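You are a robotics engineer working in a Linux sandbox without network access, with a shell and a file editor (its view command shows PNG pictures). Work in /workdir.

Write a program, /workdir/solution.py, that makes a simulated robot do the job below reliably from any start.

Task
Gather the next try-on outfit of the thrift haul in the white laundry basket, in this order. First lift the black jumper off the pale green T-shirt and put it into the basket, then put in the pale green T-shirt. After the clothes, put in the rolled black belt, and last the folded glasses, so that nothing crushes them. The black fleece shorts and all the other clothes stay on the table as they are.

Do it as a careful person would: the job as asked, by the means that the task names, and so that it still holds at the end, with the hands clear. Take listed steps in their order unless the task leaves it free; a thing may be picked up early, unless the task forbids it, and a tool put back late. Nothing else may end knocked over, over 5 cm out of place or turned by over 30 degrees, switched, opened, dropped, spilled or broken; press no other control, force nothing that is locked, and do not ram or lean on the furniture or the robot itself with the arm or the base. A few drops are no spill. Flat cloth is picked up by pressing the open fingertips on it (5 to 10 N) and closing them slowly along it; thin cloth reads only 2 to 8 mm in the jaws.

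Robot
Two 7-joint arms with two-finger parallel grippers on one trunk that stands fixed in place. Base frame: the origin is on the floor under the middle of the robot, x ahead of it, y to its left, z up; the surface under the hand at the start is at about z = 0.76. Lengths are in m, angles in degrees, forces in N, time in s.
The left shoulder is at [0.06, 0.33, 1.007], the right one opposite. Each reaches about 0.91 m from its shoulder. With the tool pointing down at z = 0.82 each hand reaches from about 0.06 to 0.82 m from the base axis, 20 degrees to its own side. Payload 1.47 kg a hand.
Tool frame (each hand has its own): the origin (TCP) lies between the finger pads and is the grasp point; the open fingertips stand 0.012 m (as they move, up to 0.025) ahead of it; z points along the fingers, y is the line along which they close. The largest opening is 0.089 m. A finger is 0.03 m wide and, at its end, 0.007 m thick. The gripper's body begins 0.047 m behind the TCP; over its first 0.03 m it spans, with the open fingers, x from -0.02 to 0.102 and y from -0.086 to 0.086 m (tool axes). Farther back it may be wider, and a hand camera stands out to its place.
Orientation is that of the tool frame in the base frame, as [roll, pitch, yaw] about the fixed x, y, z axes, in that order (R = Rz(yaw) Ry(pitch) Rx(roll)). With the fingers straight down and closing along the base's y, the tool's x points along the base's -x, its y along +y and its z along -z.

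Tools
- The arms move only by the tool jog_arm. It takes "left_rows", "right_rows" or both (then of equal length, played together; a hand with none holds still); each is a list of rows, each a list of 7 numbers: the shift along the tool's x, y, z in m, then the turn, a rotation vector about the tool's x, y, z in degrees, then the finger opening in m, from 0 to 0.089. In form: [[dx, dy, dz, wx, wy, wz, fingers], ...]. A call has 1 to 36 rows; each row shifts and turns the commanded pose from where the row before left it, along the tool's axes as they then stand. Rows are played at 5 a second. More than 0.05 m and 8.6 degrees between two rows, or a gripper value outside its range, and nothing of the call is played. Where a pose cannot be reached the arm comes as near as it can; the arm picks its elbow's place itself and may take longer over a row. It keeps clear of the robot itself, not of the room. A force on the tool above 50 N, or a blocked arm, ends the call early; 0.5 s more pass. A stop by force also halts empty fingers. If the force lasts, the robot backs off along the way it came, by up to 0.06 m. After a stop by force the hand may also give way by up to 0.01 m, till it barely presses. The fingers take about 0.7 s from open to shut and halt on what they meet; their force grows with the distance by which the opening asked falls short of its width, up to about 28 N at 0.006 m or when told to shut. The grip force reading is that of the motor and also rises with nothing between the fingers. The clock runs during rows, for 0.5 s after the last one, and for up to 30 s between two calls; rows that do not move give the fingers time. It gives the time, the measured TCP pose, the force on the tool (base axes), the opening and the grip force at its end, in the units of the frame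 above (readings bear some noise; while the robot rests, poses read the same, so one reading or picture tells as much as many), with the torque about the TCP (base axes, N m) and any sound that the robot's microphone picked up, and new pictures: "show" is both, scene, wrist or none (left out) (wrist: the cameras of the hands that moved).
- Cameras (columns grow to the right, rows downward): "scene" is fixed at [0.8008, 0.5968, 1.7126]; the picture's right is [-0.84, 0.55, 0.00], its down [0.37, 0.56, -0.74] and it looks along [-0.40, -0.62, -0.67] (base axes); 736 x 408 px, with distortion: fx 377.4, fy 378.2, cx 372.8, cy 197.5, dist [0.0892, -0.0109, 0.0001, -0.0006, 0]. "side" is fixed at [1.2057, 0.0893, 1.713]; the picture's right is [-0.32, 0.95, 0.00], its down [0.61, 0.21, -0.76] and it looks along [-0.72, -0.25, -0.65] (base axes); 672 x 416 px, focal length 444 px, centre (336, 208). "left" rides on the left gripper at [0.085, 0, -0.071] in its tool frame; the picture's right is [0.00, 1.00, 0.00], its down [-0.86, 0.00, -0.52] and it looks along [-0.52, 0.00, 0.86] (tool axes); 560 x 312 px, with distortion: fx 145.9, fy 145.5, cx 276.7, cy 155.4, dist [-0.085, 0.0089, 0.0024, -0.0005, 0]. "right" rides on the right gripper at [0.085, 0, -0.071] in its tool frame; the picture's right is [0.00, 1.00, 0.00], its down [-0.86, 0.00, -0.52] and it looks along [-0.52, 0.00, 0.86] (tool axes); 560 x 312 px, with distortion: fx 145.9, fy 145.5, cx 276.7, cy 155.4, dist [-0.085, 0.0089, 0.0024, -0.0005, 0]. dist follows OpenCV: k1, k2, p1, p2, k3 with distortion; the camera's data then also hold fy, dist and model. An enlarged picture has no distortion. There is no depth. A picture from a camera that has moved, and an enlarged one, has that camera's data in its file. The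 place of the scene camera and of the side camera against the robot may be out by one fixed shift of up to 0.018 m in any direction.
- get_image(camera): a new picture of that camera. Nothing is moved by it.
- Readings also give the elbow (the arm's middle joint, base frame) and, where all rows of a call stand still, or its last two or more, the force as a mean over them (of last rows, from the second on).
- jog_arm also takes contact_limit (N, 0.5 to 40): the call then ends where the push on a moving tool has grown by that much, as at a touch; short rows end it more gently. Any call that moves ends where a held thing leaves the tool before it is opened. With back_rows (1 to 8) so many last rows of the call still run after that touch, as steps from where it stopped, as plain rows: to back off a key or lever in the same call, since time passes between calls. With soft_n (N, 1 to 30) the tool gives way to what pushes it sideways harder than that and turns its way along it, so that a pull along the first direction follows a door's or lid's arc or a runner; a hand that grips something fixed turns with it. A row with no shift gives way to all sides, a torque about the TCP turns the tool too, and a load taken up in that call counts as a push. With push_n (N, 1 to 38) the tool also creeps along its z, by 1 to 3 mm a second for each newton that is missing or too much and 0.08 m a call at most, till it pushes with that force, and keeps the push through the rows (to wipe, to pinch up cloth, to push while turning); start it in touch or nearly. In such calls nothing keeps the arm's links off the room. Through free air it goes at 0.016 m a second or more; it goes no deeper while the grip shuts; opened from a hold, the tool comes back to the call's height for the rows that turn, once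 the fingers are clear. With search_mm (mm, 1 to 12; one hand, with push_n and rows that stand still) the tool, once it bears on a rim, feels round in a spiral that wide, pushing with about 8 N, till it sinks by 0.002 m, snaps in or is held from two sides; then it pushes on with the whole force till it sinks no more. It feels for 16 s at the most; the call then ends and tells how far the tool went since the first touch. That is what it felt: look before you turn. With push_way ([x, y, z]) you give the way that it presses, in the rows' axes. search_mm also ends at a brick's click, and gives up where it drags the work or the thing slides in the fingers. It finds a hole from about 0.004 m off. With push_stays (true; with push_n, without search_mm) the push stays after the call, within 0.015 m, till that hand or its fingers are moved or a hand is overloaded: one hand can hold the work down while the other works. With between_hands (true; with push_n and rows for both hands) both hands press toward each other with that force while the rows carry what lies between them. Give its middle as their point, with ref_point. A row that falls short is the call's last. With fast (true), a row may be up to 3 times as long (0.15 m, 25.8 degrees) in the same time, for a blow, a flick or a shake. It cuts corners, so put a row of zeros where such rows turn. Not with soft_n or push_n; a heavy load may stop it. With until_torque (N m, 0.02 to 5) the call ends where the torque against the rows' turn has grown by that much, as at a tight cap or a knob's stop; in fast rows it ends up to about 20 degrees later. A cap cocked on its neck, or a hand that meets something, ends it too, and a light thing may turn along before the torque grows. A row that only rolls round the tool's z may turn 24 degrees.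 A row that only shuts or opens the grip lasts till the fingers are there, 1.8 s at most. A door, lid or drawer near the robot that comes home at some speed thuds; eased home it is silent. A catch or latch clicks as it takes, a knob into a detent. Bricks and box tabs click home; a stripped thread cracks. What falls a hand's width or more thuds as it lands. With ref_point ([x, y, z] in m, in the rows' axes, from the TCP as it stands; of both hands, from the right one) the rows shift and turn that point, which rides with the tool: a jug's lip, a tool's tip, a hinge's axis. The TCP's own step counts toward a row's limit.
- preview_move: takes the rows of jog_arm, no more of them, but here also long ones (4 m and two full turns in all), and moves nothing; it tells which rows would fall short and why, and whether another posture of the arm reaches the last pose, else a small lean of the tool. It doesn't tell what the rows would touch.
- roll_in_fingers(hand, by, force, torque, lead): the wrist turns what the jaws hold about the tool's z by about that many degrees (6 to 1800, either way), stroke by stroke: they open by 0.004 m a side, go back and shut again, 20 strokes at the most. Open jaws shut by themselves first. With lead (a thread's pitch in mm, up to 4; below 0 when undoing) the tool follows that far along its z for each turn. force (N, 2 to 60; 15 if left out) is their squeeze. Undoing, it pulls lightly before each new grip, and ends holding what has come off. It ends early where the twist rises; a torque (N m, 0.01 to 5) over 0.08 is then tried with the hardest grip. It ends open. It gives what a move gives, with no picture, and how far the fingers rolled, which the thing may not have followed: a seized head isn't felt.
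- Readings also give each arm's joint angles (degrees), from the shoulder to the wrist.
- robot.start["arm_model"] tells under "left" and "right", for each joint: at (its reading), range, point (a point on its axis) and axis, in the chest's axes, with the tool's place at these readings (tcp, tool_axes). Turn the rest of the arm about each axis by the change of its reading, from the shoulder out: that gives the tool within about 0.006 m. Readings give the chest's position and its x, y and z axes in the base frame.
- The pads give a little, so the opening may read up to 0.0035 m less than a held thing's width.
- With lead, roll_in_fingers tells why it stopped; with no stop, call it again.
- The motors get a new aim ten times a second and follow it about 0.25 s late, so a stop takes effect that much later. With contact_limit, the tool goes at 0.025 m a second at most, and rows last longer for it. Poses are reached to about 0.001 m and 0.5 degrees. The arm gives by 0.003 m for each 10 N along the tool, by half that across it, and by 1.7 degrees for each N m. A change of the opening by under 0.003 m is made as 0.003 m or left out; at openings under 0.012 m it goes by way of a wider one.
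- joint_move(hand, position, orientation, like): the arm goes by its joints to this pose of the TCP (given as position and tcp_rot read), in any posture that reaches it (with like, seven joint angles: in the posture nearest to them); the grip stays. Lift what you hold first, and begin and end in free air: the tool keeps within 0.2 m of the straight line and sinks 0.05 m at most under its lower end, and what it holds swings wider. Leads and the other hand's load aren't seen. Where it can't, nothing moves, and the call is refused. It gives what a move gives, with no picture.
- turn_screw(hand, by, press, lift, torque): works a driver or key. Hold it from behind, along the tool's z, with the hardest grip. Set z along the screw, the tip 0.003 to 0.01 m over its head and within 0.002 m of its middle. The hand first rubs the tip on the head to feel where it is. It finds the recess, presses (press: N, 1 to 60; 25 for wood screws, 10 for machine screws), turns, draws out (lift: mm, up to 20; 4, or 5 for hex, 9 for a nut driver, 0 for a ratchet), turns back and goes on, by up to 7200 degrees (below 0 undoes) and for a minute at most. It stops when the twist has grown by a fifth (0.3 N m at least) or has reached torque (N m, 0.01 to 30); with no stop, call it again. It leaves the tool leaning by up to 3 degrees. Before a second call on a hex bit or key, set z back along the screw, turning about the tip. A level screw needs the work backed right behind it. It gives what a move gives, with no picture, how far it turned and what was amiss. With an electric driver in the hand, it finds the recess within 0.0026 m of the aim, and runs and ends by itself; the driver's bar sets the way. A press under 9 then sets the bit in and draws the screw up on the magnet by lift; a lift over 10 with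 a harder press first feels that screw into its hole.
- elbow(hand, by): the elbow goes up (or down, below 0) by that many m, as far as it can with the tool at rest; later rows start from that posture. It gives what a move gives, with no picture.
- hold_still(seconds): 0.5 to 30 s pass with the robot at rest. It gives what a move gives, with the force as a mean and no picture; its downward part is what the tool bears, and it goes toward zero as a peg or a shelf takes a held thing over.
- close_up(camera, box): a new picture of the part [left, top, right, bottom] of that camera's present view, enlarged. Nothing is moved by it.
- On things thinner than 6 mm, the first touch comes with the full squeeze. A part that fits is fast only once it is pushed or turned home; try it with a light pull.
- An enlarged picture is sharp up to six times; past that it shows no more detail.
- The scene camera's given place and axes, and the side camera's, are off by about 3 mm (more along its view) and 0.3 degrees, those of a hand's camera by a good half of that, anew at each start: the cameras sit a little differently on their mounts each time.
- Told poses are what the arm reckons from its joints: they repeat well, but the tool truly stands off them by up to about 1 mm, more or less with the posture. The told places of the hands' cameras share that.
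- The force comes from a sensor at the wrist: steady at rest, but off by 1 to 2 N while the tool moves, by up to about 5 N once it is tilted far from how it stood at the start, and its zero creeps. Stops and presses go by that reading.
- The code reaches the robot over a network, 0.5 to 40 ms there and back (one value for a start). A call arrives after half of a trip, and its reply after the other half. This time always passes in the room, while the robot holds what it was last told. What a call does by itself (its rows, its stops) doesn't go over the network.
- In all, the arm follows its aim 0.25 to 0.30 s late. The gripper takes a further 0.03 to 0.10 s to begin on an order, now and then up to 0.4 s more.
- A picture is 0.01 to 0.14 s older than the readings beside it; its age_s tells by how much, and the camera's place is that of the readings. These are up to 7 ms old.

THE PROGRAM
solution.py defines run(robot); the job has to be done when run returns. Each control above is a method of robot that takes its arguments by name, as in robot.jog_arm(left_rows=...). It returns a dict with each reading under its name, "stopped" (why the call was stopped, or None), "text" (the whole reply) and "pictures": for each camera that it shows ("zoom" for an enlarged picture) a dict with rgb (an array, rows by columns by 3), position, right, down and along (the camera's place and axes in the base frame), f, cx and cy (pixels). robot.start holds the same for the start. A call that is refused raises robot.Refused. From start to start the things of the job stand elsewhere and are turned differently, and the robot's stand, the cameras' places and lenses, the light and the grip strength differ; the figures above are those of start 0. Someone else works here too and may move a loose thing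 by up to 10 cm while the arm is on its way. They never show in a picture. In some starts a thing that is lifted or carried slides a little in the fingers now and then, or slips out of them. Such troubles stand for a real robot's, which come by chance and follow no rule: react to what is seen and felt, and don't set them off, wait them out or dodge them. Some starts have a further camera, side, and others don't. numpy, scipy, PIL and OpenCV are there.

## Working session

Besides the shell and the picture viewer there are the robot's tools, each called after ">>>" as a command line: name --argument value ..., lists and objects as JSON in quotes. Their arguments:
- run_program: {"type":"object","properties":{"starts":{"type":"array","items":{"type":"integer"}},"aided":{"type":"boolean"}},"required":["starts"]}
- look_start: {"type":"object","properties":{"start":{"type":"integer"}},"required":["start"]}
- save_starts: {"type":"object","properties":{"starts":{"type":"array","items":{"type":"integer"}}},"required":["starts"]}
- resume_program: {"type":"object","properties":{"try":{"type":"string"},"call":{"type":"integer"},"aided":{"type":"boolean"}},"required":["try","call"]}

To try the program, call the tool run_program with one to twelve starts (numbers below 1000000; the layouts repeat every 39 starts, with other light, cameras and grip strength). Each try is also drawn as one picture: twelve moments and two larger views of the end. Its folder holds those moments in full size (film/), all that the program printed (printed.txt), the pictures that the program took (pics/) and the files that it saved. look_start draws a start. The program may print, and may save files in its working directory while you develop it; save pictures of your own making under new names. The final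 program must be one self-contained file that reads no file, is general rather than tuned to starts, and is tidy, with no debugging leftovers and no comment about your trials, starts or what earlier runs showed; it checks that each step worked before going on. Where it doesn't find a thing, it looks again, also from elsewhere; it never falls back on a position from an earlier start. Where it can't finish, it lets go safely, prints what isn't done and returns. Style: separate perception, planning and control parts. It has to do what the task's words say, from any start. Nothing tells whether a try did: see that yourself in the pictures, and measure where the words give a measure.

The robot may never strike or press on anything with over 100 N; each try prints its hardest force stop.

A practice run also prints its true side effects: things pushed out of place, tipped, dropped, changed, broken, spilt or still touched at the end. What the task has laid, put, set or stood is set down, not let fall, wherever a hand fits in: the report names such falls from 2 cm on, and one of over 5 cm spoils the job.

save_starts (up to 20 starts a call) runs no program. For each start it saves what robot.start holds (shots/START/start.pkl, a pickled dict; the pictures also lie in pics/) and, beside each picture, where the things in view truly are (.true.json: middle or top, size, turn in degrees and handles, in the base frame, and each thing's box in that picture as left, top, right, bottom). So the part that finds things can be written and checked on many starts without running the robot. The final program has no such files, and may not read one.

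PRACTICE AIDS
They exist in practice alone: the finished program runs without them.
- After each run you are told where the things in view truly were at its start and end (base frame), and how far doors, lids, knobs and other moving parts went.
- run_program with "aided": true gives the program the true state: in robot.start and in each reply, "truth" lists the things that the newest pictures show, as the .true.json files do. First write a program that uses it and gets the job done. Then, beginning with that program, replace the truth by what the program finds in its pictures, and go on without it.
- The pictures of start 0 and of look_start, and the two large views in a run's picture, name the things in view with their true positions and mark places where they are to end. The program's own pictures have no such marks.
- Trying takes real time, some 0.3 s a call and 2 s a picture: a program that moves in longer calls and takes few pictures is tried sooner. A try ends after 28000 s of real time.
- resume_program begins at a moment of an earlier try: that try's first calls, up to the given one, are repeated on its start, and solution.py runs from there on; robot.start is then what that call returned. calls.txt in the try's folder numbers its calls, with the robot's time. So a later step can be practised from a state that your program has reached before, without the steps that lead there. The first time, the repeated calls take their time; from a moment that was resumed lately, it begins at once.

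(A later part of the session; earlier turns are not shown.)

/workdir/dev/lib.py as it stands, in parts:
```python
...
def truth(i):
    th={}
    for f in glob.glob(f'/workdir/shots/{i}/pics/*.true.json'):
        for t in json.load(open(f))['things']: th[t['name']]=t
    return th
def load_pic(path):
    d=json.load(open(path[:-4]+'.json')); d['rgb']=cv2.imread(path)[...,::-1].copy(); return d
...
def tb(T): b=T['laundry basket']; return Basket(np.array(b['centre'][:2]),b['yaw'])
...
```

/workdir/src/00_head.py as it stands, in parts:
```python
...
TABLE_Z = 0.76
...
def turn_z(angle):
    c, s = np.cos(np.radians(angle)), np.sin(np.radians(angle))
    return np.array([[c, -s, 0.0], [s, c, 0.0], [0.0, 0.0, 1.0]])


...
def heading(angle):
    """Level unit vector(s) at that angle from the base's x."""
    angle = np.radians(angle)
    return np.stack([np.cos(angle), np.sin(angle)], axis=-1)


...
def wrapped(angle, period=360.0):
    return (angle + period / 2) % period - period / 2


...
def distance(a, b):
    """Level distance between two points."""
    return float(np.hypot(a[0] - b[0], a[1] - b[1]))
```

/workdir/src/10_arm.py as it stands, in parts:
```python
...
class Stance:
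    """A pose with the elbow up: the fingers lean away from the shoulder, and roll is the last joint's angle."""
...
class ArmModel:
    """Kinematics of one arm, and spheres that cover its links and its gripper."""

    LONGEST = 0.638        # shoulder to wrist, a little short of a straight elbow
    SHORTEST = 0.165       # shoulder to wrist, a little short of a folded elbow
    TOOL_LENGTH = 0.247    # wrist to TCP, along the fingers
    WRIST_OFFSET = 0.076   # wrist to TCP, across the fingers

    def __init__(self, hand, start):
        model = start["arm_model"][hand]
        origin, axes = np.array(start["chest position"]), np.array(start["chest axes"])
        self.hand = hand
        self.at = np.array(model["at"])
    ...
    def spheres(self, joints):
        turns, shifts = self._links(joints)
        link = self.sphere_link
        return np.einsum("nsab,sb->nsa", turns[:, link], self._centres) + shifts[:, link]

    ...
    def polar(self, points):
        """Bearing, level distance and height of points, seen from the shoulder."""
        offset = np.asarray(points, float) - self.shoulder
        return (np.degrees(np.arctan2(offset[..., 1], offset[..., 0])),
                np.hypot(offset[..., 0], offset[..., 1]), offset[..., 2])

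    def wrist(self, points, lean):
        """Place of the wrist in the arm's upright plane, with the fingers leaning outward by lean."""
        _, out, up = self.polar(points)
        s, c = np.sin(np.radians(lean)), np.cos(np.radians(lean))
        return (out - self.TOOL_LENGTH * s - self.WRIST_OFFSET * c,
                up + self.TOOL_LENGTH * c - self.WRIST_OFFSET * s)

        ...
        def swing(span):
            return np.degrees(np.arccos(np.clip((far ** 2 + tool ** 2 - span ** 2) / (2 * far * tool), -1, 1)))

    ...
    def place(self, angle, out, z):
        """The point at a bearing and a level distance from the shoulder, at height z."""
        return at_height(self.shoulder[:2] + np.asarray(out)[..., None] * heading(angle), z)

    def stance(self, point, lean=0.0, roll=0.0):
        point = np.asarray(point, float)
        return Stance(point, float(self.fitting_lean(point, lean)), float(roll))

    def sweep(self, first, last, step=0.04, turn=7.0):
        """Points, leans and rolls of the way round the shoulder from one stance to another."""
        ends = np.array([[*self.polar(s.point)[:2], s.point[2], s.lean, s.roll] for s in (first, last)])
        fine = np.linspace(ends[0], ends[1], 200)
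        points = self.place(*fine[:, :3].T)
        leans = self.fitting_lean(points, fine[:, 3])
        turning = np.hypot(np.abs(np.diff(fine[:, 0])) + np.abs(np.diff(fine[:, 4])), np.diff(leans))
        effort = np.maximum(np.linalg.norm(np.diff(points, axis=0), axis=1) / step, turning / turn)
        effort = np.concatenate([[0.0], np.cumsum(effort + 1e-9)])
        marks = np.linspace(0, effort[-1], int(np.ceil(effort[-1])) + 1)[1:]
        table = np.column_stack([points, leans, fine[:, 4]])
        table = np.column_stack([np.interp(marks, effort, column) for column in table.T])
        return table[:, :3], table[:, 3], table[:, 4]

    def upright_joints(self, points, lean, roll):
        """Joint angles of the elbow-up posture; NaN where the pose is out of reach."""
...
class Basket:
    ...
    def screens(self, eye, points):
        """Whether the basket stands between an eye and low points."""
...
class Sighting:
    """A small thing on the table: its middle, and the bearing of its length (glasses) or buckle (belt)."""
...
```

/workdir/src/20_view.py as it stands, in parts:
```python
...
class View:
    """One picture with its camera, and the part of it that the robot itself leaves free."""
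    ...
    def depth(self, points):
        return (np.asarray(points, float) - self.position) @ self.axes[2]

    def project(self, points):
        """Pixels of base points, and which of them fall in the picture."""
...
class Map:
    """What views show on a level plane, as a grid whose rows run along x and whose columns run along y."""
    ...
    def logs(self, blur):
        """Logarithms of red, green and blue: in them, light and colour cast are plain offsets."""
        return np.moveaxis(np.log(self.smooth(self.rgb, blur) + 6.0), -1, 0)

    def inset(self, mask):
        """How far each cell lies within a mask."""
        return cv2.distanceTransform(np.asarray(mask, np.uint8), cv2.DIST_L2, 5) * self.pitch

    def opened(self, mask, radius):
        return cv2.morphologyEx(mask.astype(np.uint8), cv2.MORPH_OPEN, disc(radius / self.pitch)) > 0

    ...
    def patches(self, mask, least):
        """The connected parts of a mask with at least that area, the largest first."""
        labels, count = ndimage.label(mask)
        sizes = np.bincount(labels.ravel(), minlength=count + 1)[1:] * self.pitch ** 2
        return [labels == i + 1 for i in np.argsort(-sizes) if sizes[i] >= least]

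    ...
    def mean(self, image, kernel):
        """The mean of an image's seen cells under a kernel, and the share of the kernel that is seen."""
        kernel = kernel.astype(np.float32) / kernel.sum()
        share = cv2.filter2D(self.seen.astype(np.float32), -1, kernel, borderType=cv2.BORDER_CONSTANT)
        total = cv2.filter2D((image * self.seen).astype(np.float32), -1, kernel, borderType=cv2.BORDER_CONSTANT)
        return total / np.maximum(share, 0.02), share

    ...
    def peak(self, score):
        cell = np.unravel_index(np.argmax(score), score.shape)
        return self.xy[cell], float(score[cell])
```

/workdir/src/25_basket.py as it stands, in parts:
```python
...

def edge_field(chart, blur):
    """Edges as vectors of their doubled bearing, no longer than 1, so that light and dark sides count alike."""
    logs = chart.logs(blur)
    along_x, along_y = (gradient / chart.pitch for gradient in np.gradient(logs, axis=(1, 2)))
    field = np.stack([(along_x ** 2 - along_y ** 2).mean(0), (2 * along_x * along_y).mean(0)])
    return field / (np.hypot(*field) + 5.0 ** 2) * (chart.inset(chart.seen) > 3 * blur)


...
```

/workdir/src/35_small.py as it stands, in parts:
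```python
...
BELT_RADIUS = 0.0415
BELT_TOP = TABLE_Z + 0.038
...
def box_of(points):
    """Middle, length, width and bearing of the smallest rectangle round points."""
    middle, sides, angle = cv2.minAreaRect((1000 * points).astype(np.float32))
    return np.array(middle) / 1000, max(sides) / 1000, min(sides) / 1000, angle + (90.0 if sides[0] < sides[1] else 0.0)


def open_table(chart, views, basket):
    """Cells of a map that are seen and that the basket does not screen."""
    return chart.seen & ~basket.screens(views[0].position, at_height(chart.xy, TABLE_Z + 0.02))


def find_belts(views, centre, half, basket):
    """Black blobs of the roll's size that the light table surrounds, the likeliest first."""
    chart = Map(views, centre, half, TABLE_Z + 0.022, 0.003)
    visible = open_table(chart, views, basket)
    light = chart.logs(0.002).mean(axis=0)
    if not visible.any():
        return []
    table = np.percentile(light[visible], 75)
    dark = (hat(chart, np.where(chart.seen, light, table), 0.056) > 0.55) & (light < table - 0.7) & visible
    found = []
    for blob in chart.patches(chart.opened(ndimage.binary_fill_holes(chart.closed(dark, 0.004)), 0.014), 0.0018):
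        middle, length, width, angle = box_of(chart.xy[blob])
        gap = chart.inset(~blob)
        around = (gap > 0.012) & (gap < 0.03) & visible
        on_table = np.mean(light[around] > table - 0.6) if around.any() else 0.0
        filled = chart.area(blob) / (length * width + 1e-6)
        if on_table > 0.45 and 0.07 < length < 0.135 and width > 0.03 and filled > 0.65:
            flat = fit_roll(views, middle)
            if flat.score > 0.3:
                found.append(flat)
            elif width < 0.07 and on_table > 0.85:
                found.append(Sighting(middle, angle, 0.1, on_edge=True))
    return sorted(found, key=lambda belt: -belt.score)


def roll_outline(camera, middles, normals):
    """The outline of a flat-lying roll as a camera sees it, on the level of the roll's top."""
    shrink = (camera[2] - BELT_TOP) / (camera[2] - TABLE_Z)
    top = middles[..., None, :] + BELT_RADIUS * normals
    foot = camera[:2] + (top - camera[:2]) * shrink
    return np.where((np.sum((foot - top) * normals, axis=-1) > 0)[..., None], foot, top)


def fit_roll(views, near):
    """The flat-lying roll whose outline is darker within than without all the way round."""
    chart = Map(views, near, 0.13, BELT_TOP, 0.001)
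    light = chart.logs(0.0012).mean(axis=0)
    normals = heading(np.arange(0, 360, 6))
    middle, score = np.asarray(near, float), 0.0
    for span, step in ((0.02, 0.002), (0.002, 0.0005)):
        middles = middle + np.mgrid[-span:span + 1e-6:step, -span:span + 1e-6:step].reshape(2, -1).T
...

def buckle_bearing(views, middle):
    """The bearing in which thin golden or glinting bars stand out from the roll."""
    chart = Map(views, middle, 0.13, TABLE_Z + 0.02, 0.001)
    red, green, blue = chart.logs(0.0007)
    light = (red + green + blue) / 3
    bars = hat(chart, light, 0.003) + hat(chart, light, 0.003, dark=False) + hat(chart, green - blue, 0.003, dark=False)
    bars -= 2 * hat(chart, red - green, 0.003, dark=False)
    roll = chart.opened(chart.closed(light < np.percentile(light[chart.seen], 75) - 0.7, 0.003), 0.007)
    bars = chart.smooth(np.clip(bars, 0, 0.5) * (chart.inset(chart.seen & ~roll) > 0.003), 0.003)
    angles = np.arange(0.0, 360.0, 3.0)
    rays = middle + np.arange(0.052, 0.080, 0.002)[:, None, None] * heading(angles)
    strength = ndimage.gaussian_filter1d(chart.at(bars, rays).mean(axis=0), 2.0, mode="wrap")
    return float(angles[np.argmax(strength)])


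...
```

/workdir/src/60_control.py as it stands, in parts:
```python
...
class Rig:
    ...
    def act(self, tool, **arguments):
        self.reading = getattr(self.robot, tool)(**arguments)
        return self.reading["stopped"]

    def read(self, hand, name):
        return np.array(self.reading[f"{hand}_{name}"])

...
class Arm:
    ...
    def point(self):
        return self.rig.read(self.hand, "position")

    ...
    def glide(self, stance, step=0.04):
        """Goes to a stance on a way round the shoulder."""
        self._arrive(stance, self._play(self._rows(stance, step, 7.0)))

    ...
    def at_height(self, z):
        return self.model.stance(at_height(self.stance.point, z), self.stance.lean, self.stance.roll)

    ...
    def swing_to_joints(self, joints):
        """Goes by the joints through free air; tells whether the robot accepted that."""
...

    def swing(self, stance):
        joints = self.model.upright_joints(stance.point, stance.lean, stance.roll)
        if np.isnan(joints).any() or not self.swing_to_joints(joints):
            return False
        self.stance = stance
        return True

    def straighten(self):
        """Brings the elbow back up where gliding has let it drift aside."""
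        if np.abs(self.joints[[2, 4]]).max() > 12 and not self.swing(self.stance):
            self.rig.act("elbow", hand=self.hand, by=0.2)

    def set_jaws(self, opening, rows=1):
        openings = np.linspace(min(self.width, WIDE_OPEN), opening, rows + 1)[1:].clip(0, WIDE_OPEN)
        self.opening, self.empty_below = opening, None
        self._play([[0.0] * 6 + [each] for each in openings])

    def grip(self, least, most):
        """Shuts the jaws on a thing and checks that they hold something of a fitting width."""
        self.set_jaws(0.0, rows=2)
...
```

```bash
cd /workdir
python - <<'EOF'
p='/workdir/src/35_small.py'; s=open(p).read()
a=s.index('def find_belts'); b=s.index('def buckle_bearing')
s=s[:a]+'''def find_belts(views, centre, half, basket):
    """Dark rings of windings of the roll's size, the likeliest first; failing those, a roll that stands on its edge."""
    chart = Map(views, centre, half, BELT_TOP, 0.0012)
    visible = open_table(chart, views, basket)
    if not visible.any():
        return []
    light = chart.logs(0.0007).mean(axis=0)
    dark = light < np.percentile(light[visible], 75) - 0.5
    offsets = chart.offsets(BELT_RADIUS + 0.003)
    radii, angles = np.linalg.norm(offsets, axis=-1), np.degrees(np.arctan2(offsets[..., 1], offsets[..., 0]))
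    ring = (radii > 0.021) & (radii < BELT_RADIUS + 0.002)
    kernels = (np.moveaxis(heading(2 * angles), -1, 0) * ring / ring.sum()).astype(np.float32)
    field = edge_field(chart, 0.0007, 35.0)
    score = sum(cv2.filter2D(part.astype(np.float32), -1, kernel) for part, kernel in zip(field, kernels))
    score *= visible & (chart.mean(dark, ring)[0] > 0.6)
    found = []
    while score.max() > 0.22 and len(found) < 3:
        near, value = chart.peak(score)
        middle = middle_of_windings(chart, field, near)
        found.append(Sighting(middle, buckle_bearing(views, middle), value))
        score[np.linalg.norm(chart.xy - near, axis=-1) < 0.07] = 0.0
    return found or rolls_on_edge(views, centre, half, basket)


def middle_of_windings(chart, field, near):
    """The point through which the normals of the windings pass."""
    offsets = chart.xy - near
    radii = np.linalg.norm(offsets, axis=-1)
    ring = (radii > 0.023) & (radii < BELT_RADIUS + 0.002)
    angles = np.degrees(np.arctan2(field[1][ring], field[0][ring])) / 2
    tangents = heading(angles + 90.0)
    misses = np.sum(tangents * offsets[ring], axis=1)
    shift = np.zeros(2)
    for _ in range(4):
        weights = np.hypot(*field[:, ring]) ** 2 / (1 + ((misses - tangents @ shift) / 0.004) ** 2)
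        shift = np.linalg.lstsq(tangents * weights[:, None], misses * weights, rcond=None)[0]
    return near + shift


def rolls_on_edge(views, centre, half, basket):
    """Black bars as wide as the belt and as long as its roll, with the light table all round them."""
    chart = Map(views, centre, half, TABLE_Z + BELT_RADIUS, 0.003)
    visible = open_table(chart, views, basket)
    light = chart.logs(0.002).mean(axis=0)
    table = np.percentile(light[visible], 75) if visible.any() else -np.inf
    found = []
    for blob in chart.patches(chart.opened((light < table - 0.8) & visible, 0.012), 0.0022):
        middle, length, width, angle = box_of(chart.xy[blob])
        gap = chart.inset(~blob)
        around = (gap > 0.015) & (gap < 0.035)
        if 0.07 < length < 0.11 and width < 0.068 and np.mean((visible & (light > table - 0.6))[around]) > 0.9:
            found.append(Sighting(middle, angle, 0.1, on_edge=True))
    return found


'''+s[b:]
open(p,'w').write(s)
p='/workdir/src/25_basket.py'; s=open(p).read()
s=s.replace("def edge_field(chart, blur):","def edge_field(chart, blur, faint=5.0):").replace("+ 5.0 ** 2)","+ faint ** 2)")
s=s.replace('''    logs = chart.logs(blur)
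    along_x''','''    logs = chart.logs(blur)
    along_x''')
open(p,'w').write(s)

p='/workdir/src/60_control.py'; s=open(p).read()
a=s.index('    def swing(self, stance):'); b=s.index('    def set_jaws')
s=s[:a]+'''    def swing(self, stance):
        """Goes by the joints to the elbow-up posture; the last stretch toward a straight elbow is glided."""
        bent = self.model.drawn_in(stance)
        joints = self.model.upright_joints(bent.point, bent.lean, bent.roll)
        if np.isnan(joints).any() or not self.swing_to_joints(joints):
            return False
        self.stance = bent
        if bent is not stance:
            self.glide(stance)
        return True

    def straighten(self):
        """Brings the elbow back up where gliding has let it drift aside."""
        upright = self.model.upright_joints(self.stance.point, self.stance.lean, self.stance.roll)
        drift = np.linalg.norm(self.model.spheres(self.joints) - self.model.spheres(upright), axis=-1).max()
        if drift > 0.02 and not self.swing(self.stance):
            self.rig.act("elbow", hand=self.hand, by=0.2)

'''+s[b:]
open(p,'w').write(s)
p='/workdir/src/10_arm.py'; s=open(p).read()
s=s.replace('''    SHORTEST = ''','''    WELL_BENT = 0.612      # shoulder to wrist, with the elbow clearly bent
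    SHORTEST = ''')
s=s.replace('''    def sweep(self''','''    def drawn_in(self, stance):
        """The same stance, or one a little nearer the shoulder if the elbow would be almost straight."""
        out, up = self.wrist(stance.point, stance.lean)
        excess = 1 - self.WELL_BENT / np.hypot(out, up)
        if excess <= 0:
            return stance
        angle, far, _ = self.polar(stance.point)
        return Stance(self.place(angle, far - excess * out, stance.point[2] - excess * up), stance.lean, stance.roll)

    def sweep(self''')
open(p,'w').write(s)
EOF
cat > /tmp/t.py <<'EOF'
import sys,time; sys.path.insert(0,'/workdir/dev')
from lib import *
E=[]
for s in (13,16,22,27,32):
    T=truth(s); B=tb(T); t=T['rolled belt']; c=ring(t); o=[]
    for f in sorted(glob.glob(f'runs/009_start{s}/pics/*.png'))[4:75]:
        if not ('zoom' in f or 'left' in f or 'right' in f): continue
        v=View(load_pic(f)); px,ins=v.project(at_height(c+.05*heading(np.arange(0,360,90)),BELT_TOP)); res=v.depth(at_height(c,BELT_TOP))/v.focal[0]
        if res>.0022 and 'zoom' not in f: continue
        t0=time.time(); r=find_belts([v],(.42,.1),.45,B); dt=time.time()-t0
        good=[b for b in r if distance(b.xy,c)<.02]
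        if ins.all() and not B.screens(v.position,at_height(c,.78)): o.append('%.1f:'%(res*1000)+('%.2f(%.0f,%.0f,%.0f)'%(good[0].score,*((good[0].xy-c)@turn_z(t['yaw'])[:2,:2]*1000),wrapped(good[0].angle-t['yaw'])) if good else 'MISS '+f[-12:-4]))
        o+=['FALSE %s %s %.2f %s'%(f[-12:-4],b.xy.round(2),b.score,b.on_edge) for b in r if distance(b.xy,c)>=.02]
    print(s,*o)
print(dt)
EOF
python /tmp/t.py
```

```text
13 1.5:0.71(1,-3,0) 1.3:0.70(1,-1,-3) 1.5:0.70(1,-2,0) 1.4:0.68(-1,-3,-3) 1.3:MISS 036_zoom 1.5:0.73(2,-2,3) 1.5:0.69(0,-3,0) 1.3:MISS 094_zoom
16 1.4:0.72(4,-1,-4) 1.3:0.65(4,-1,-1) 1.4:0.72(4,-1,-4) 1.4:0.67(2,0,-7) 1.4:0.72(2,-1,-1) 1.5:0.45(4,-2,-1)
22 1.4:0.65(4,3,-2) 1.3:0.70(-0,1,-2) 1.4:0.48(-1,-3,-68)
27 1.4:0.68(-2,-2,0) 1.3:0.66(-2,0,0) 1.4:0.66(-2,-1,0) 1.3:MISS 046_zoom 1.4:0.66(-2,-2,0) 1.3:MISS 078_zoom 1.4:0.73(-0,-4,3) 1.5:0.72(-3,-3,-3)
32 1.4:0.66(-3,5,-3) 1.4:0.66(1,-1,-3) 1.5:0.65(-8,1,0) 1.3:0.62(4,3,0) FALSE 031_left [0.76 0.17] 0.23 False FALSE 031_left [-0.03  0.42] 0.23 False 0.9:0.74(3,2,0) 0.8:0.72(5,2,-3) FALSE 034_left [0.38 0.08] 0.24 False 1.3:0.64(1,5,-6) 1.4:0.61(4,3,-3) FALSE 049_left [-0.03  0.41] 0.24 False FALSE 049_left [0.76 0.17] 0.23 False 0.9:0.73(3,3,-3) 0.8:0.71(5,2,0) FALSE 053_left [0.38 0.08] 0.23 False 1.4:0.63(1,7,-3) 1.4:0.60(4,4,-3) FALSE 068_left [0.76 0.17] 0.24 False FALSE 068_left [-0.03  0.41] 0.23 False 0.9:0.74(4,4,-3) 0.8:0.71(6,4,0) FALSE 072_left [0.38 0.07] 0.24 False 1.4:0.64(2,7,-3) 1.4:0.59(4,4,-3) FALSE 087_left [-0.03  0.41] 0.25 False FALSE 087_left [0.75 0.16] 0.24 False 0.9:0.72(4,4,0) 0.8:0.72(6,5,-3) FALSE 091_left [0.38 0.08] 0.25 False 1.4:0.64(1,7,-3) 1.4:0.58(5,6,-3) FALSE 106_left [-0.03  0.42] 0.25 False FALSE 106_left [0.76 0.16] 0.23 False 0.9:0.74(4,5,-3) 0.8:0.71(6,5,-3) 1.4:0.62(2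,8,-3) 1.4:0.60(5,7,-3) FALSE 125_left [-0.03  0.41] 0.26 False FALSE 125_left [0.76 0.16] 0.23 False 0.9:0.74(5,7,-3) 0.8:0.72(6,6,-3) FALSE 129_left [0.38 0.08] 0.23 False 1.4:0.63(2,9,-3)
0.23728370666503906
```

```bash
cd /workdir; ls; wc -l src/*.py dev/*.py
```

```text
dev
out
pics
runs
shots
solution.py
src
start0
    57 src/00_head.py
   244 src/10_arm.py
   135 src/20_view.py
    57 src/25_basket.py
   141 src/30_cloth.py
   113 src/35_small.py
   302 src/50_plan.py
   221 src/60_control.py
   377 src/70_job.py
    62 dev/aided.py
    65 dev/base.py
    21 dev/exp_belt.py
    19 dev/exp_jm.py
    20 dev/gaps.py
     2 dev/ids.py
    30 dev/lib.py
    11 dev/m.py
    11 dev/mont.py
     4 dev/only_small.py
    23 dev/plan_test.py
    25 dev/spy.py
    40 dev/trace.py
  1980 total
```

```bash
cd /workdir; cat src/00_head.py src/10_arm.py src/20_view.py
```

```text
"""Gather a jumper, a T-shirt, a rolled belt and folded glasses in a laundry basket.

Parts: geometry and models, perception, planning, control, and the job itself.
Lengths are in m, forces in N and angles in degrees, all in the robot's base frame.
"""
import itertools
from dataclasses import dataclass, field

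import cv2
import numpy as np
from scipy import ndimage, optimize
from scipy.spatial.transform import Rotation

HANDS = ("left", "right")
OTHER = {"left": "right", "right": "left"}
OWN_SIDE = {"left": 1.0, "right": -1.0}
UP = np.array([0.0, 0.0, 1.0])
TABLE_Z = 0.76
WIDE_OPEN = 0.089


# ---------------------------------------------------------------------------
# Geometry and models
# ---------------------------------------------------------------------------

def turn_z(angle):
    c, s = np.cos(np.radians(angle)), np.sin(np.radians(angle))
    return np.array([[c, -s, 0.0], [s, c, 0.0], [0.0, 0.0, 1.0]])


def turn_y(angle):
    c, s = np.cos(np.radians(angle)), np.sin(np.radians(angle))
    return np.array([[c, 0.0, s], [0.0, 1.0, 0.0], [-s, 0.0, c]])


def heading(angle):
    """Level unit vector(s) at that angle from the base's x."""
    angle = np.radians(angle)
    return np.stack([np.cos(angle), np.sin(angle)], axis=-1)


def bearing(vector):
    return float(np.degrees(np.arctan2(vector[1], vector[0])))


def wrapped(angle, period=360.0):
    return (angle + period / 2) % period - period / 2


def at_height(xy, z):
    xy = np.asarray(xy, float)[..., :2]
    return np.concatenate([xy, np.broadcast_to(np.asarray(z, float)[..., None], xy.shape[:-1] + (1,))], axis=-1)


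def distance(a, b):
    """Level distance between two points."""
    return float(np.hypot(a[0] - b[0], a[1] - b[1]))


@dataclass
class Stance:
    """A pose with the elbow up: the fingers lean away from the shoulder, and roll is the last joint's angle."""

    point: np.ndarray
    lean: float = 0.0
    roll: float = 0.0


class ArmModel:
    """Kinematics of one arm, and spheres that cover its links and its gripper."""

    LONGEST = 0.638        # shoulder to wrist, a little short of a straight elbow
    WELL_BENT = 0.612      # shoulder to wrist, with the elbow clearly bent
    SHORTEST = 0.165       # shoulder to wrist, a little short of a folded elbow
    TOOL_LENGTH = 0.247    # wrist to TCP, along the fingers
    WRIST_OFFSET = 0.076   # wrist to TCP, across the fingers

    def __init__(self, hand, start):
        model = start["arm_model"][hand]
        origin, axes = np.array(start["chest position"]), np.array(start["chest axes"])
        self.hand = hand
        self.at = np.array(model["at"])
        self.range = np.array(model["range"])
        self.points = origin + np.array(model["point"]) @ axes
        self.axes = np.array(model["axis"]) @ axes
        self.axes /= np.linalg.norm(self.axes, axis=1, keepdims=True)
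        self.tcp = origin + np.array(model["tcp"]) @ axes
        self.tool = Rotation.from_matrix((np.array(model["tool_axes"]) @ axes).T).as_matrix()
        self.shoulder = self.points[0]
        self._cross = np.array([np.cross(np.eye(3), axis) for axis in self.axes])
        self._cover()

    def _cover(self):
        p, a = self.points, -OWN_SIDE[self.hand] * self.axes
        upper = (p[2] - p[1]) / np.linalg.norm(p[2] - p[1])
        fore = a[4] * np.sign(a[4] @ (p[4] - p[3]))
        wrist_top = self.tcp - self.TOOL_LENGTH * self.tool[:, 2]

        def tool(x, y, z):
            return self.tcp + self.tool @ [x, y, z]

        chains = [
            (1, 0.048, [p[1], p[1] + 0.075 * a[1], p[1] + 0.075 * a[1] + 0.10 * upper, p[1] + 0.12 * upper]),
            (2, 0.046, [p[1] + 0.13 * upper, p[1] + 0.21 * upper, p[3], p[3] - 0.03 * a[3]]),
            (3, 0.046, [p[3] - 0.03 * a[3], p[3] - 0.075 * a[3], p[4] - 0.26 * fore - 0.05 * a[3],
                        p[4] - 0.24 * fore]),
            (4, 0.040, [p[4] - 0.23 * fore, p[4] - 0.15 * fore, p[4] - 0.08 * fore - 0.05 * a[5],
                        p[4] - 0.05 * a[5], p[4] + 0.01 * a[5]]),
            (5, 0.042, [p[4], wrist_top, tool(0, 0, -0.16)]),
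            (6, 0.045, [tool(0, 0, -0.16), tool(0, 0, -0.10)]),
            (6, 0.025, [tool(0, -0.062, -0.065), tool(0, 0.062, -0.065)]),
            (6, 0.030, [tool(-0.025, 0, -0.09), tool(0.075, 0, -0.085)]),
            (6, 0.016, [tool(0, -0.05, -0.03), tool(0, -0.045, 0.0)]),
            (6, 0.016, [tool(0, 0.05, -0.03), tool(0, 0.045, 0.0)]),
        ]
        spheres = []
        for link, radius, chain in chains:
            for first, last in zip(chain, chain[1:]):
                count = int(np.linalg.norm(last - first) / 0.025) + 2
                spheres += [(link, radius, centre) for centre in np.linspace(first, last, count)]
        self.sphere_link, self.sphere_radius, self._centres = (np.array(column) for column in zip(*spheres))

    def _links(self, joints):
        """Rotation and shift of every link from the model's posture, for rows of joint angles."""
        change = np.radians(np.atleast_2d(joints) - self.at)[..., None, None]
        own = np.eye(3) + np.sin(change) * self._cross + (1 - np.cos(change)) * (self._cross @ self._cross)
        own_shift = self.points - np.einsum("njab,jb->nja", own, self.points)
        turns, shifts = own.copy(), own_shift.copy()
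        for j in range(1, 7):
            turns[:, j] = turns[:, j - 1] @ own[:, j]
            shifts[:, j] = shifts[:, j - 1] + np.einsum("nab,nb->na", turns[:, j - 1], own_shift[:, j])
        return turns, shifts

    def spheres(self, joints):
        turns, shifts = self._links(joints)
        link = self.sphere_link
        return np.einsum("nsab,sb->nsa", turns[:, link], self._centres) + shifts[:, link]

    def forward(self, joints):
        """TCP and tool axes for rows of joint angles."""
        turns, shifts = self._links(joints)
        return turns[:, 6] @ self.tcp + shifts[:, 6], turns[:, 6] @ self.tool

    def polar(self, points):
        """Bearing, level distance and height of points, seen from the shoulder."""
        offset = np.asarray(points, float) - self.shoulder
        return (np.degrees(np.arctan2(offset[..., 1], offset[..., 0])),
                np.hypot(offset[..., 0], offset[..., 1]), offset[..., 2])

    def wrist(self, points, lean):
        """Place of the wrist in the arm's upright plane, with the fingers leaning outward by lean."""
        _, out, up = self.polar(points)
        s, c = np.sin(np.radians(lean)), np.cos(np.radians(lean))
        return (out - self.TOOL_LENGTH * s - self.WRIST_OFFSET * c,
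                up + self.TOOL_LENGTH * c - self.WRIST_OFFSET * s)

    def fitting_lean(self, points, wish=0.0):
        """The lean nearest to the wish at which the elbow is neither stretched nor folded shut."""
        _, out, up = self.polar(points)
        far, tool = np.hypot(out, up), np.hypot(self.TOOL_LENGTH, self.WRIST_OFFSET)
        in_line = np.degrees(np.arctan2(out, -up) - np.arctan2(self.WRIST_OFFSET, self.TOOL_LENGTH))

        def swing(span):
            return np.degrees(np.arccos(np.clip((far ** 2 + tool ** 2 - span ** 2) / (2 * far * tool), -1, 1)))

        return np.clip(wish, in_line - swing(self.LONGEST), in_line - swing(self.SHORTEST))

    def ceiling(self, points):
        """The greatest height that the TCP reaches above points."""
        reach = self.LONGEST + np.hypot(self.TOOL_LENGTH, self.WRIST_OFFSET) - 0.003
        return self.shoulder[2] + np.sqrt(np.maximum(reach ** 2 - self.polar(points)[1] ** 2, 0))

    def place(self, angle, out, z):
        """The point at a bearing and a level distance from the shoulder, at height z."""
        return at_height(self.shoulder[:2] + np.asarray(out)[..., None] * heading(angle), z)

    def stance(self, point, lean=0.0, roll=0.0):
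        point = np.asarray(point, float)
        return Stance(point, float(self.fitting_lean(point, lean)), float(roll))

    def drawn_in(self, stance):
        """The same stance, or one a little nearer the shoulder if the elbow would be almost straight."""
        out, up = self.wrist(stance.point, stance.lean)
        excess = 1 - self.WELL_BENT / np.hypot(out, up)
        if excess <= 0:
            return stance
        angle, far, _ = self.polar(stance.point)
        return Stance(self.place(angle, far - excess * out, stance.point[2] - excess * up), stance.lean, stance.roll)

    def sweep(self, first, last, step=0.04, turn=7.0):
        """Points, leans and rolls of the way round the shoulder from one stance to another."""
        ends = np.array([[*self.polar(s.point)[:2], s.point[2], s.lean, s.roll] for s in (first, last)])
        fine = np.linspace(ends[0], ends[1], 200)
        points = self.place(*fine[:, :3].T)
        leans = self.fitting_lean(points, fine[:, 3])
        turning = np.hypot(np.abs(np.diff(fine[:, 0])) + np.abs(np.diff(fine[:, 4])), np.diff(leans))
        effort = np.maximum(np.linalg.norm(np.diff(points, axis=0), axis=1) / step, turning / turn)
        effort = np.concatenate([[0.0], np.cumsum(effort + 1e-9)])
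        marks = np.linspace(0, effort[-1], int(np.ceil(effort[-1])) + 1)[1:]
        table = np.column_stack([points, leans, fine[:, 4]])
        table = np.column_stack([np.interp(marks, effort, column) for column in table.T])
        return table[:, :3], table[:, 3], table[:, 4]

    def upright_joints(self, points, lean, roll):
        """Joint angles of the elbow-up posture; NaN where the pose is out of reach."""
        out, up = self.wrist(points, lean)
        upper, fore = np.hypot(0.293, 0.0525), np.hypot(0.3425, 0.0775)
        upper_set, fore_set = np.degrees(np.arctan2(0.0525, 0.293)), np.degrees(np.arctan2(0.0775, 0.3425))
        cosine = (out ** 2 + up ** 2 - upper ** 2 - fore ** 2) / (2 * upper * fore)
        bend = np.arccos(np.where(np.abs(cosine) < 1, cosine, np.nan))
        pitch = np.arctan2(out, up) - np.arctan2(fore * np.sin(bend), upper + fore * np.cos(bend))
        second, fourth = np.degrees(pitch) - upper_set, np.degrees(bend) + upper_set + fore_set
        first = -OWN_SIDE[self.hand] * self.polar(points)[0]
        joints = np.stack(np.broadcast_arrays(first, second, 0.0, fourth, 0.0, 180 - second - fourth - lean, roll), -1)
        within = np.all((joints > self.range[:, 0] + 3) & (joints < self.range[:, 1] - 3), axis=-1)
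        return np.where(within[..., None], joints, np.nan)

    def orientation(self, point, lean, roll):
        """Tool axes of the elbow-up posture; at roll 0 the camera is on the side away from the shoulder."""
        spin = OWN_SIDE[self.hand] * (roll + 180.0)
        return turn_z(self.polar(point)[0]) @ turn_y(-lean) @ turn_z(spin) @ np.diag([-1.0, 1.0, -1.0])

    def roll_for(self, point, closing):
        """The roll at which the tool's y has that bearing."""
        return wrapped(OWN_SIDE[self.hand] * (closing - 90.0 - self.polar(point)[0]) - 180.0)


@dataclass
class Basket:
    """The laundry basket: a tapered tub with rounded corners and a flat rim."""

    centre: np.ndarray
    yaw: float

    RIM_Z = TABLE_Z + 0.27
    FLOOR_Z = TABLE_Z + 0.007
    RIM = (0.290, 0.195, 0.100)      # half length, half width, corner radius
    MOUTH = (0.268, 0.173, 0.078)
    FLOOR = (0.230, 0.135, 0.070)

    def to_base(self, local):
        return np.asarray(local) @ turn_z(self.yaw)[:2, :2].T + self.centre

    def to_local(self, points):
        return (np.asarray(points, float)[..., :2] - self.centre) @ turn_z(self.yaw)[:2, :2]

    def outside(self, points, shape):
        """Level distance of points beyond a rounded rectangle round the basket's middle; negative within."""
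        half_length, half_width, radius = shape
        local = np.abs(self.to_local(points))
        x, y = local[..., 0] - half_length + radius, local[..., 1] - half_width + radius
        return np.hypot(np.maximum(x, 0), np.maximum(y, 0)) + np.minimum(np.maximum(x, y), 0) - radius

    def outline(self, shape):
        """Points round such a rectangle, about 0.01 m apart, with the bearings of their outward normals."""
        half_length, half_width, radius = shape
        corners = np.array([[1, 1], [-1, 1], [-1, -1], [1, -1]]) * [half_length - radius, half_width - radius]
        centres, normals = [], []
        for i, corner in enumerate(corners):
            straight = np.linspace(corner, corners[(i + 1) % 4], 19 if i % 2 else 38, endpoint=False)
            centres += [corner] * 14 + list(straight)
            normals += list(np.linspace(90 * i, 90 * i + 90, 14, endpoint=False)) + [90 * i + 90] * len(straight)
        return self.to_base(np.array(centres) + radius * heading(normals)), np.array(normals) + self.yaw

    def screens(self, eye, points):
        """Whether the basket stands between an eye and low points."""
        screened = np.zeros(points.shape[:-1], bool)
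        for share in (0.1, 0.4, 0.7, 1.0):
            z = self.FLOOR_Z + share * (self.RIM_Z - self.FLOOR_Z)
            crossing = points + (eye - points) * np.clip((z - points[..., 2:]) / (eye[2] - points[..., 2:]), 0, 1)
            screened |= self.outside(crossing, np.add(self.FLOOR, share * np.subtract(self.RIM, self.FLOOR))) < 0.008
        return screened

    def gap(self, points):
        """Distance of points from the basket's walls and rim."""
        z = points[..., 2]
        share = np.clip((z - self.FLOOR_Z) / (self.RIM_Z - self.FLOOR_Z), 0, 1)
        wall_shape = [low + share * (high - low) for low, high in zip(self.FLOOR, self.MOUTH)]
        wall = np.hypot(self.outside(points, wall_shape), np.maximum(z - self.RIM_Z, 0))
        beside = np.maximum(np.maximum(self.outside(points, self.RIM), -self.outside(points, self.MOUTH)), 0)
        return np.minimum(wall, np.hypot(beside, np.maximum(np.abs(z - self.RIM_Z + 0.01) - 0.01, 0)))


@dataclass
class Pinch:
    """A place where cloth may be pinched, with the wished bearing of the closing line."""

    point: np.ndarray
    closing: float
    cost: float = 0.0
    leeway: float = 90.0


@dataclass
class Sighting:
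    """A small thing on the table: its middle, and the bearing of its length (glasses) or buckle (belt)."""

    xy: np.ndarray
    angle: float = None
    score: float = 0.0
    on_edge: bool = False


# ---------------------------------------------------------------------------
# Perception
# ---------------------------------------------------------------------------

class View:
    """One picture with its camera, and the part of it that the robot itself leaves free."""

    def __init__(self, picture, on_hand=True):
        self.rgb = np.asarray(picture["rgb"], np.float32)
        self.on_hand = on_hand
        self.position = np.array(picture["position"], float)
        self.axes = np.array([picture["right"], picture["down"], picture["along"]], float)
        self.focal = np.array([picture["f"], picture.get("fy", picture["f"])], float)
        self.centre = np.array([picture["cx"], picture["cy"]], float)
        self.dist = np.array(picture.get("dist", np.zeros(5)), float)
        self.size = np.array(self.rgb.shape[1::-1])
        self.free = np.ones(self.rgb.shape[:2], np.uint8)

    def depth(self, points):
        return (np.asarray(points, float) - self.position) @ self.axes[2]

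    def project(self, points):
        """Pixels of base points, and which of them fall in the picture."""
        local = (np.asarray(points, float) - self.position) @ self.axes.T
        depth = np.maximum(local[..., 2], 1e-3)
        x, y = np.clip(local[..., 0] / depth, -4, 4), np.clip(local[..., 1] / depth, -4, 4)
        k1, k2, p1, p2, k3 = self.dist
        r2 = x * x + y * y
        scale = 1 + r2 * (k1 + r2 * (k2 + r2 * k3))
        pixels = np.stack([x * scale + 2 * p1 * x * y + p2 * (r2 + 2 * x * x),
                           y * scale + p1 * (r2 + 2 * y * y) + 2 * p2 * x * y], axis=-1) * self.focal + self.centre
        inside = (local[..., 2] > 0.02) & np.all((pixels > 1) & (pixels < self.size - 2), axis=-1)
        return pixels, inside

    def hide(self, body):
        """Marks the pixels that a convex body covers, given points on its outline."""
        body = body[self.depth(body) > 0.01]
        if len(body) > 2:
            pixels = np.clip(self.project(body)[0], -5000, 5000).astype(np.int32)
            cv2.fillConvexPoly(self.free, cv2.convexHull(pixels), 0)

    def hide_spheres(self, centres, radii):
        rays = centres - self.position
        rays /= np.linalg.norm(rays, axis=1, keepdims=True)
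        first = np.cross(rays, self.axes[1] + 0.1 * self.axes[0])
        first /= np.linalg.norm(first, axis=1, keepdims=True)
        rings = heading(np.arange(0, 360, 36)) @ np.stack([first, np.cross(rays, first)], axis=1)
        for outline in centres[:, None] + radii[:, None, None] * rings:
            self.hide(outline)

    def hide_gripper(self, tcp, tool, opening):
        """Marks the body and the fingers of the gripper that this camera rides on."""
        half = opening / 2
        boxes = [((-0.03, 0.034), (-0.041, 0.041), (-0.10, -0.047))]
        for side in (-1, 1):
            boxes.append(((-0.018, 0.018), (side * (half - 0.002), side * (half + 0.012)), (-0.03, 0.030 - 0.3 * half)))
            boxes.append(((-0.018, 0.020), (side * 0.6 * half, side * (half + 0.022)), (-0.08, -0.018)))
        for box in boxes:
            self.hide(tcp + np.array(list(itertools.product(*box))) @ tool.T)

    def sample(self, points):
        """Colours at a grid of base points, and where they can be trusted."""
        pixels, inside = self.project(points)
        pixels = pixels.astype(np.float32)
        free = cv2.remap(self.free, pixels, None, cv2.INTER_NEAREST)
        return cv2.remap(self.rgb, pixels, None, cv2.INTER_LINEAR, borderMode=cv2.BORDER_REPLICATE), inside & (free > 0)


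def disc(radius):
    """A round kernel; its radius is in cells."""
    span = np.arange(-int(radius), int(radius) + 1)
    return (np.hypot(span[:, None], span) <= radius).astype(np.uint8)


class Map:
    """What views show on a level plane, as a grid whose rows run along x and whose columns run along y."""

    def __init__(self, views, centre, half, z, pitch):
        steps = np.arange(-int(half / pitch), int(half / pitch) + 1) * pitch
        self.pitch = pitch
        self.xy = np.stack(np.meshgrid(steps + centre[0], steps + centre[1], indexing="ij"), axis=-1)
        self.rgb, self.seen = views[0].sample(at_height(self.xy, z))
        for view in views[1:]:
            rgb, seen = view.sample(at_height(self.xy, z))
            self.rgb[seen] = rgb[seen]
            self.seen |= seen

    def smooth(self, image, length):
        return cv2.GaussianBlur(np.asarray(image, np.float32), (0, 0), length / self.pitch)

    def logs(self, blur):
        """Logarithms of red, green and blue: in them, light and colour cast are plain offsets."""
        return np.moveaxis(np.log(self.smooth(self.rgb, blur) + 6.0), -1, 0)

    def inset(self, mask):
        """How far each cell lies within a mask."""
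        return cv2.distanceTransform(np.asarray(mask, np.uint8), cv2.DIST_L2, 5) * self.pitch

    def opened(self, mask, radius):
        return cv2.morphologyEx(mask.astype(np.uint8), cv2.MORPH_OPEN, disc(radius / self.pitch)) > 0

    def closed(self, mask, radius):
        return cv2.morphologyEx(mask.astype(np.uint8), cv2.MORPH_CLOSE, disc(radius / self.pitch)) > 0

    def area(self, mask):
        return float(np.count_nonzero(mask)) * self.pitch ** 2

    def patches(self, mask, least):
        """The connected parts of a mask with at least that area, the largest first."""
        labels, count = ndimage.label(mask)
        sizes = np.bincount(labels.ravel(), minlength=count + 1)[1:] * self.pitch ** 2
        return [labels == i + 1 for i in np.argsort(-sizes) if sizes[i] >= least]

    def at(self, image, xy):
        """Values of an image on this grid at base points."""
        cells = np.moveaxis((np.asarray(xy, float) - self.xy[0, 0]) / self.pitch, -1, 0)
        return ndimage.map_coordinates(np.asarray(image, np.float32), cells.reshape(2, -1), order=1).reshape(cells.shape[1:])

    def mean(self, image, kernel):
        """The mean of an image's seen cells under a kernel, and the share of the kernel that is seen."""
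        kernel = kernel.astype(np.float32) / kernel.sum()
        share = cv2.filter2D(self.seen.astype(np.float32), -1, kernel, borderType=cv2.BORDER_CONSTANT)
        total = cv2.filter2D((image * self.seen).astype(np.float32), -1, kernel, borderType=cv2.BORDER_CONSTANT)
        return total / np.maximum(share, 0.02), share

    def offsets(self, half):
        """Base offsets of the cells of a square kernel."""
        steps = np.arange(-int(half / self.pitch), int(half / self.pitch) + 1) * self.pitch
        return np.stack(np.meshgrid(steps, steps, indexing="ij"), axis=-1)

    def peak(self, score):
        cell = np.unravel_index(np.argmax(score), score.shape)
        return self.xy[cell], float(score[cell])
```

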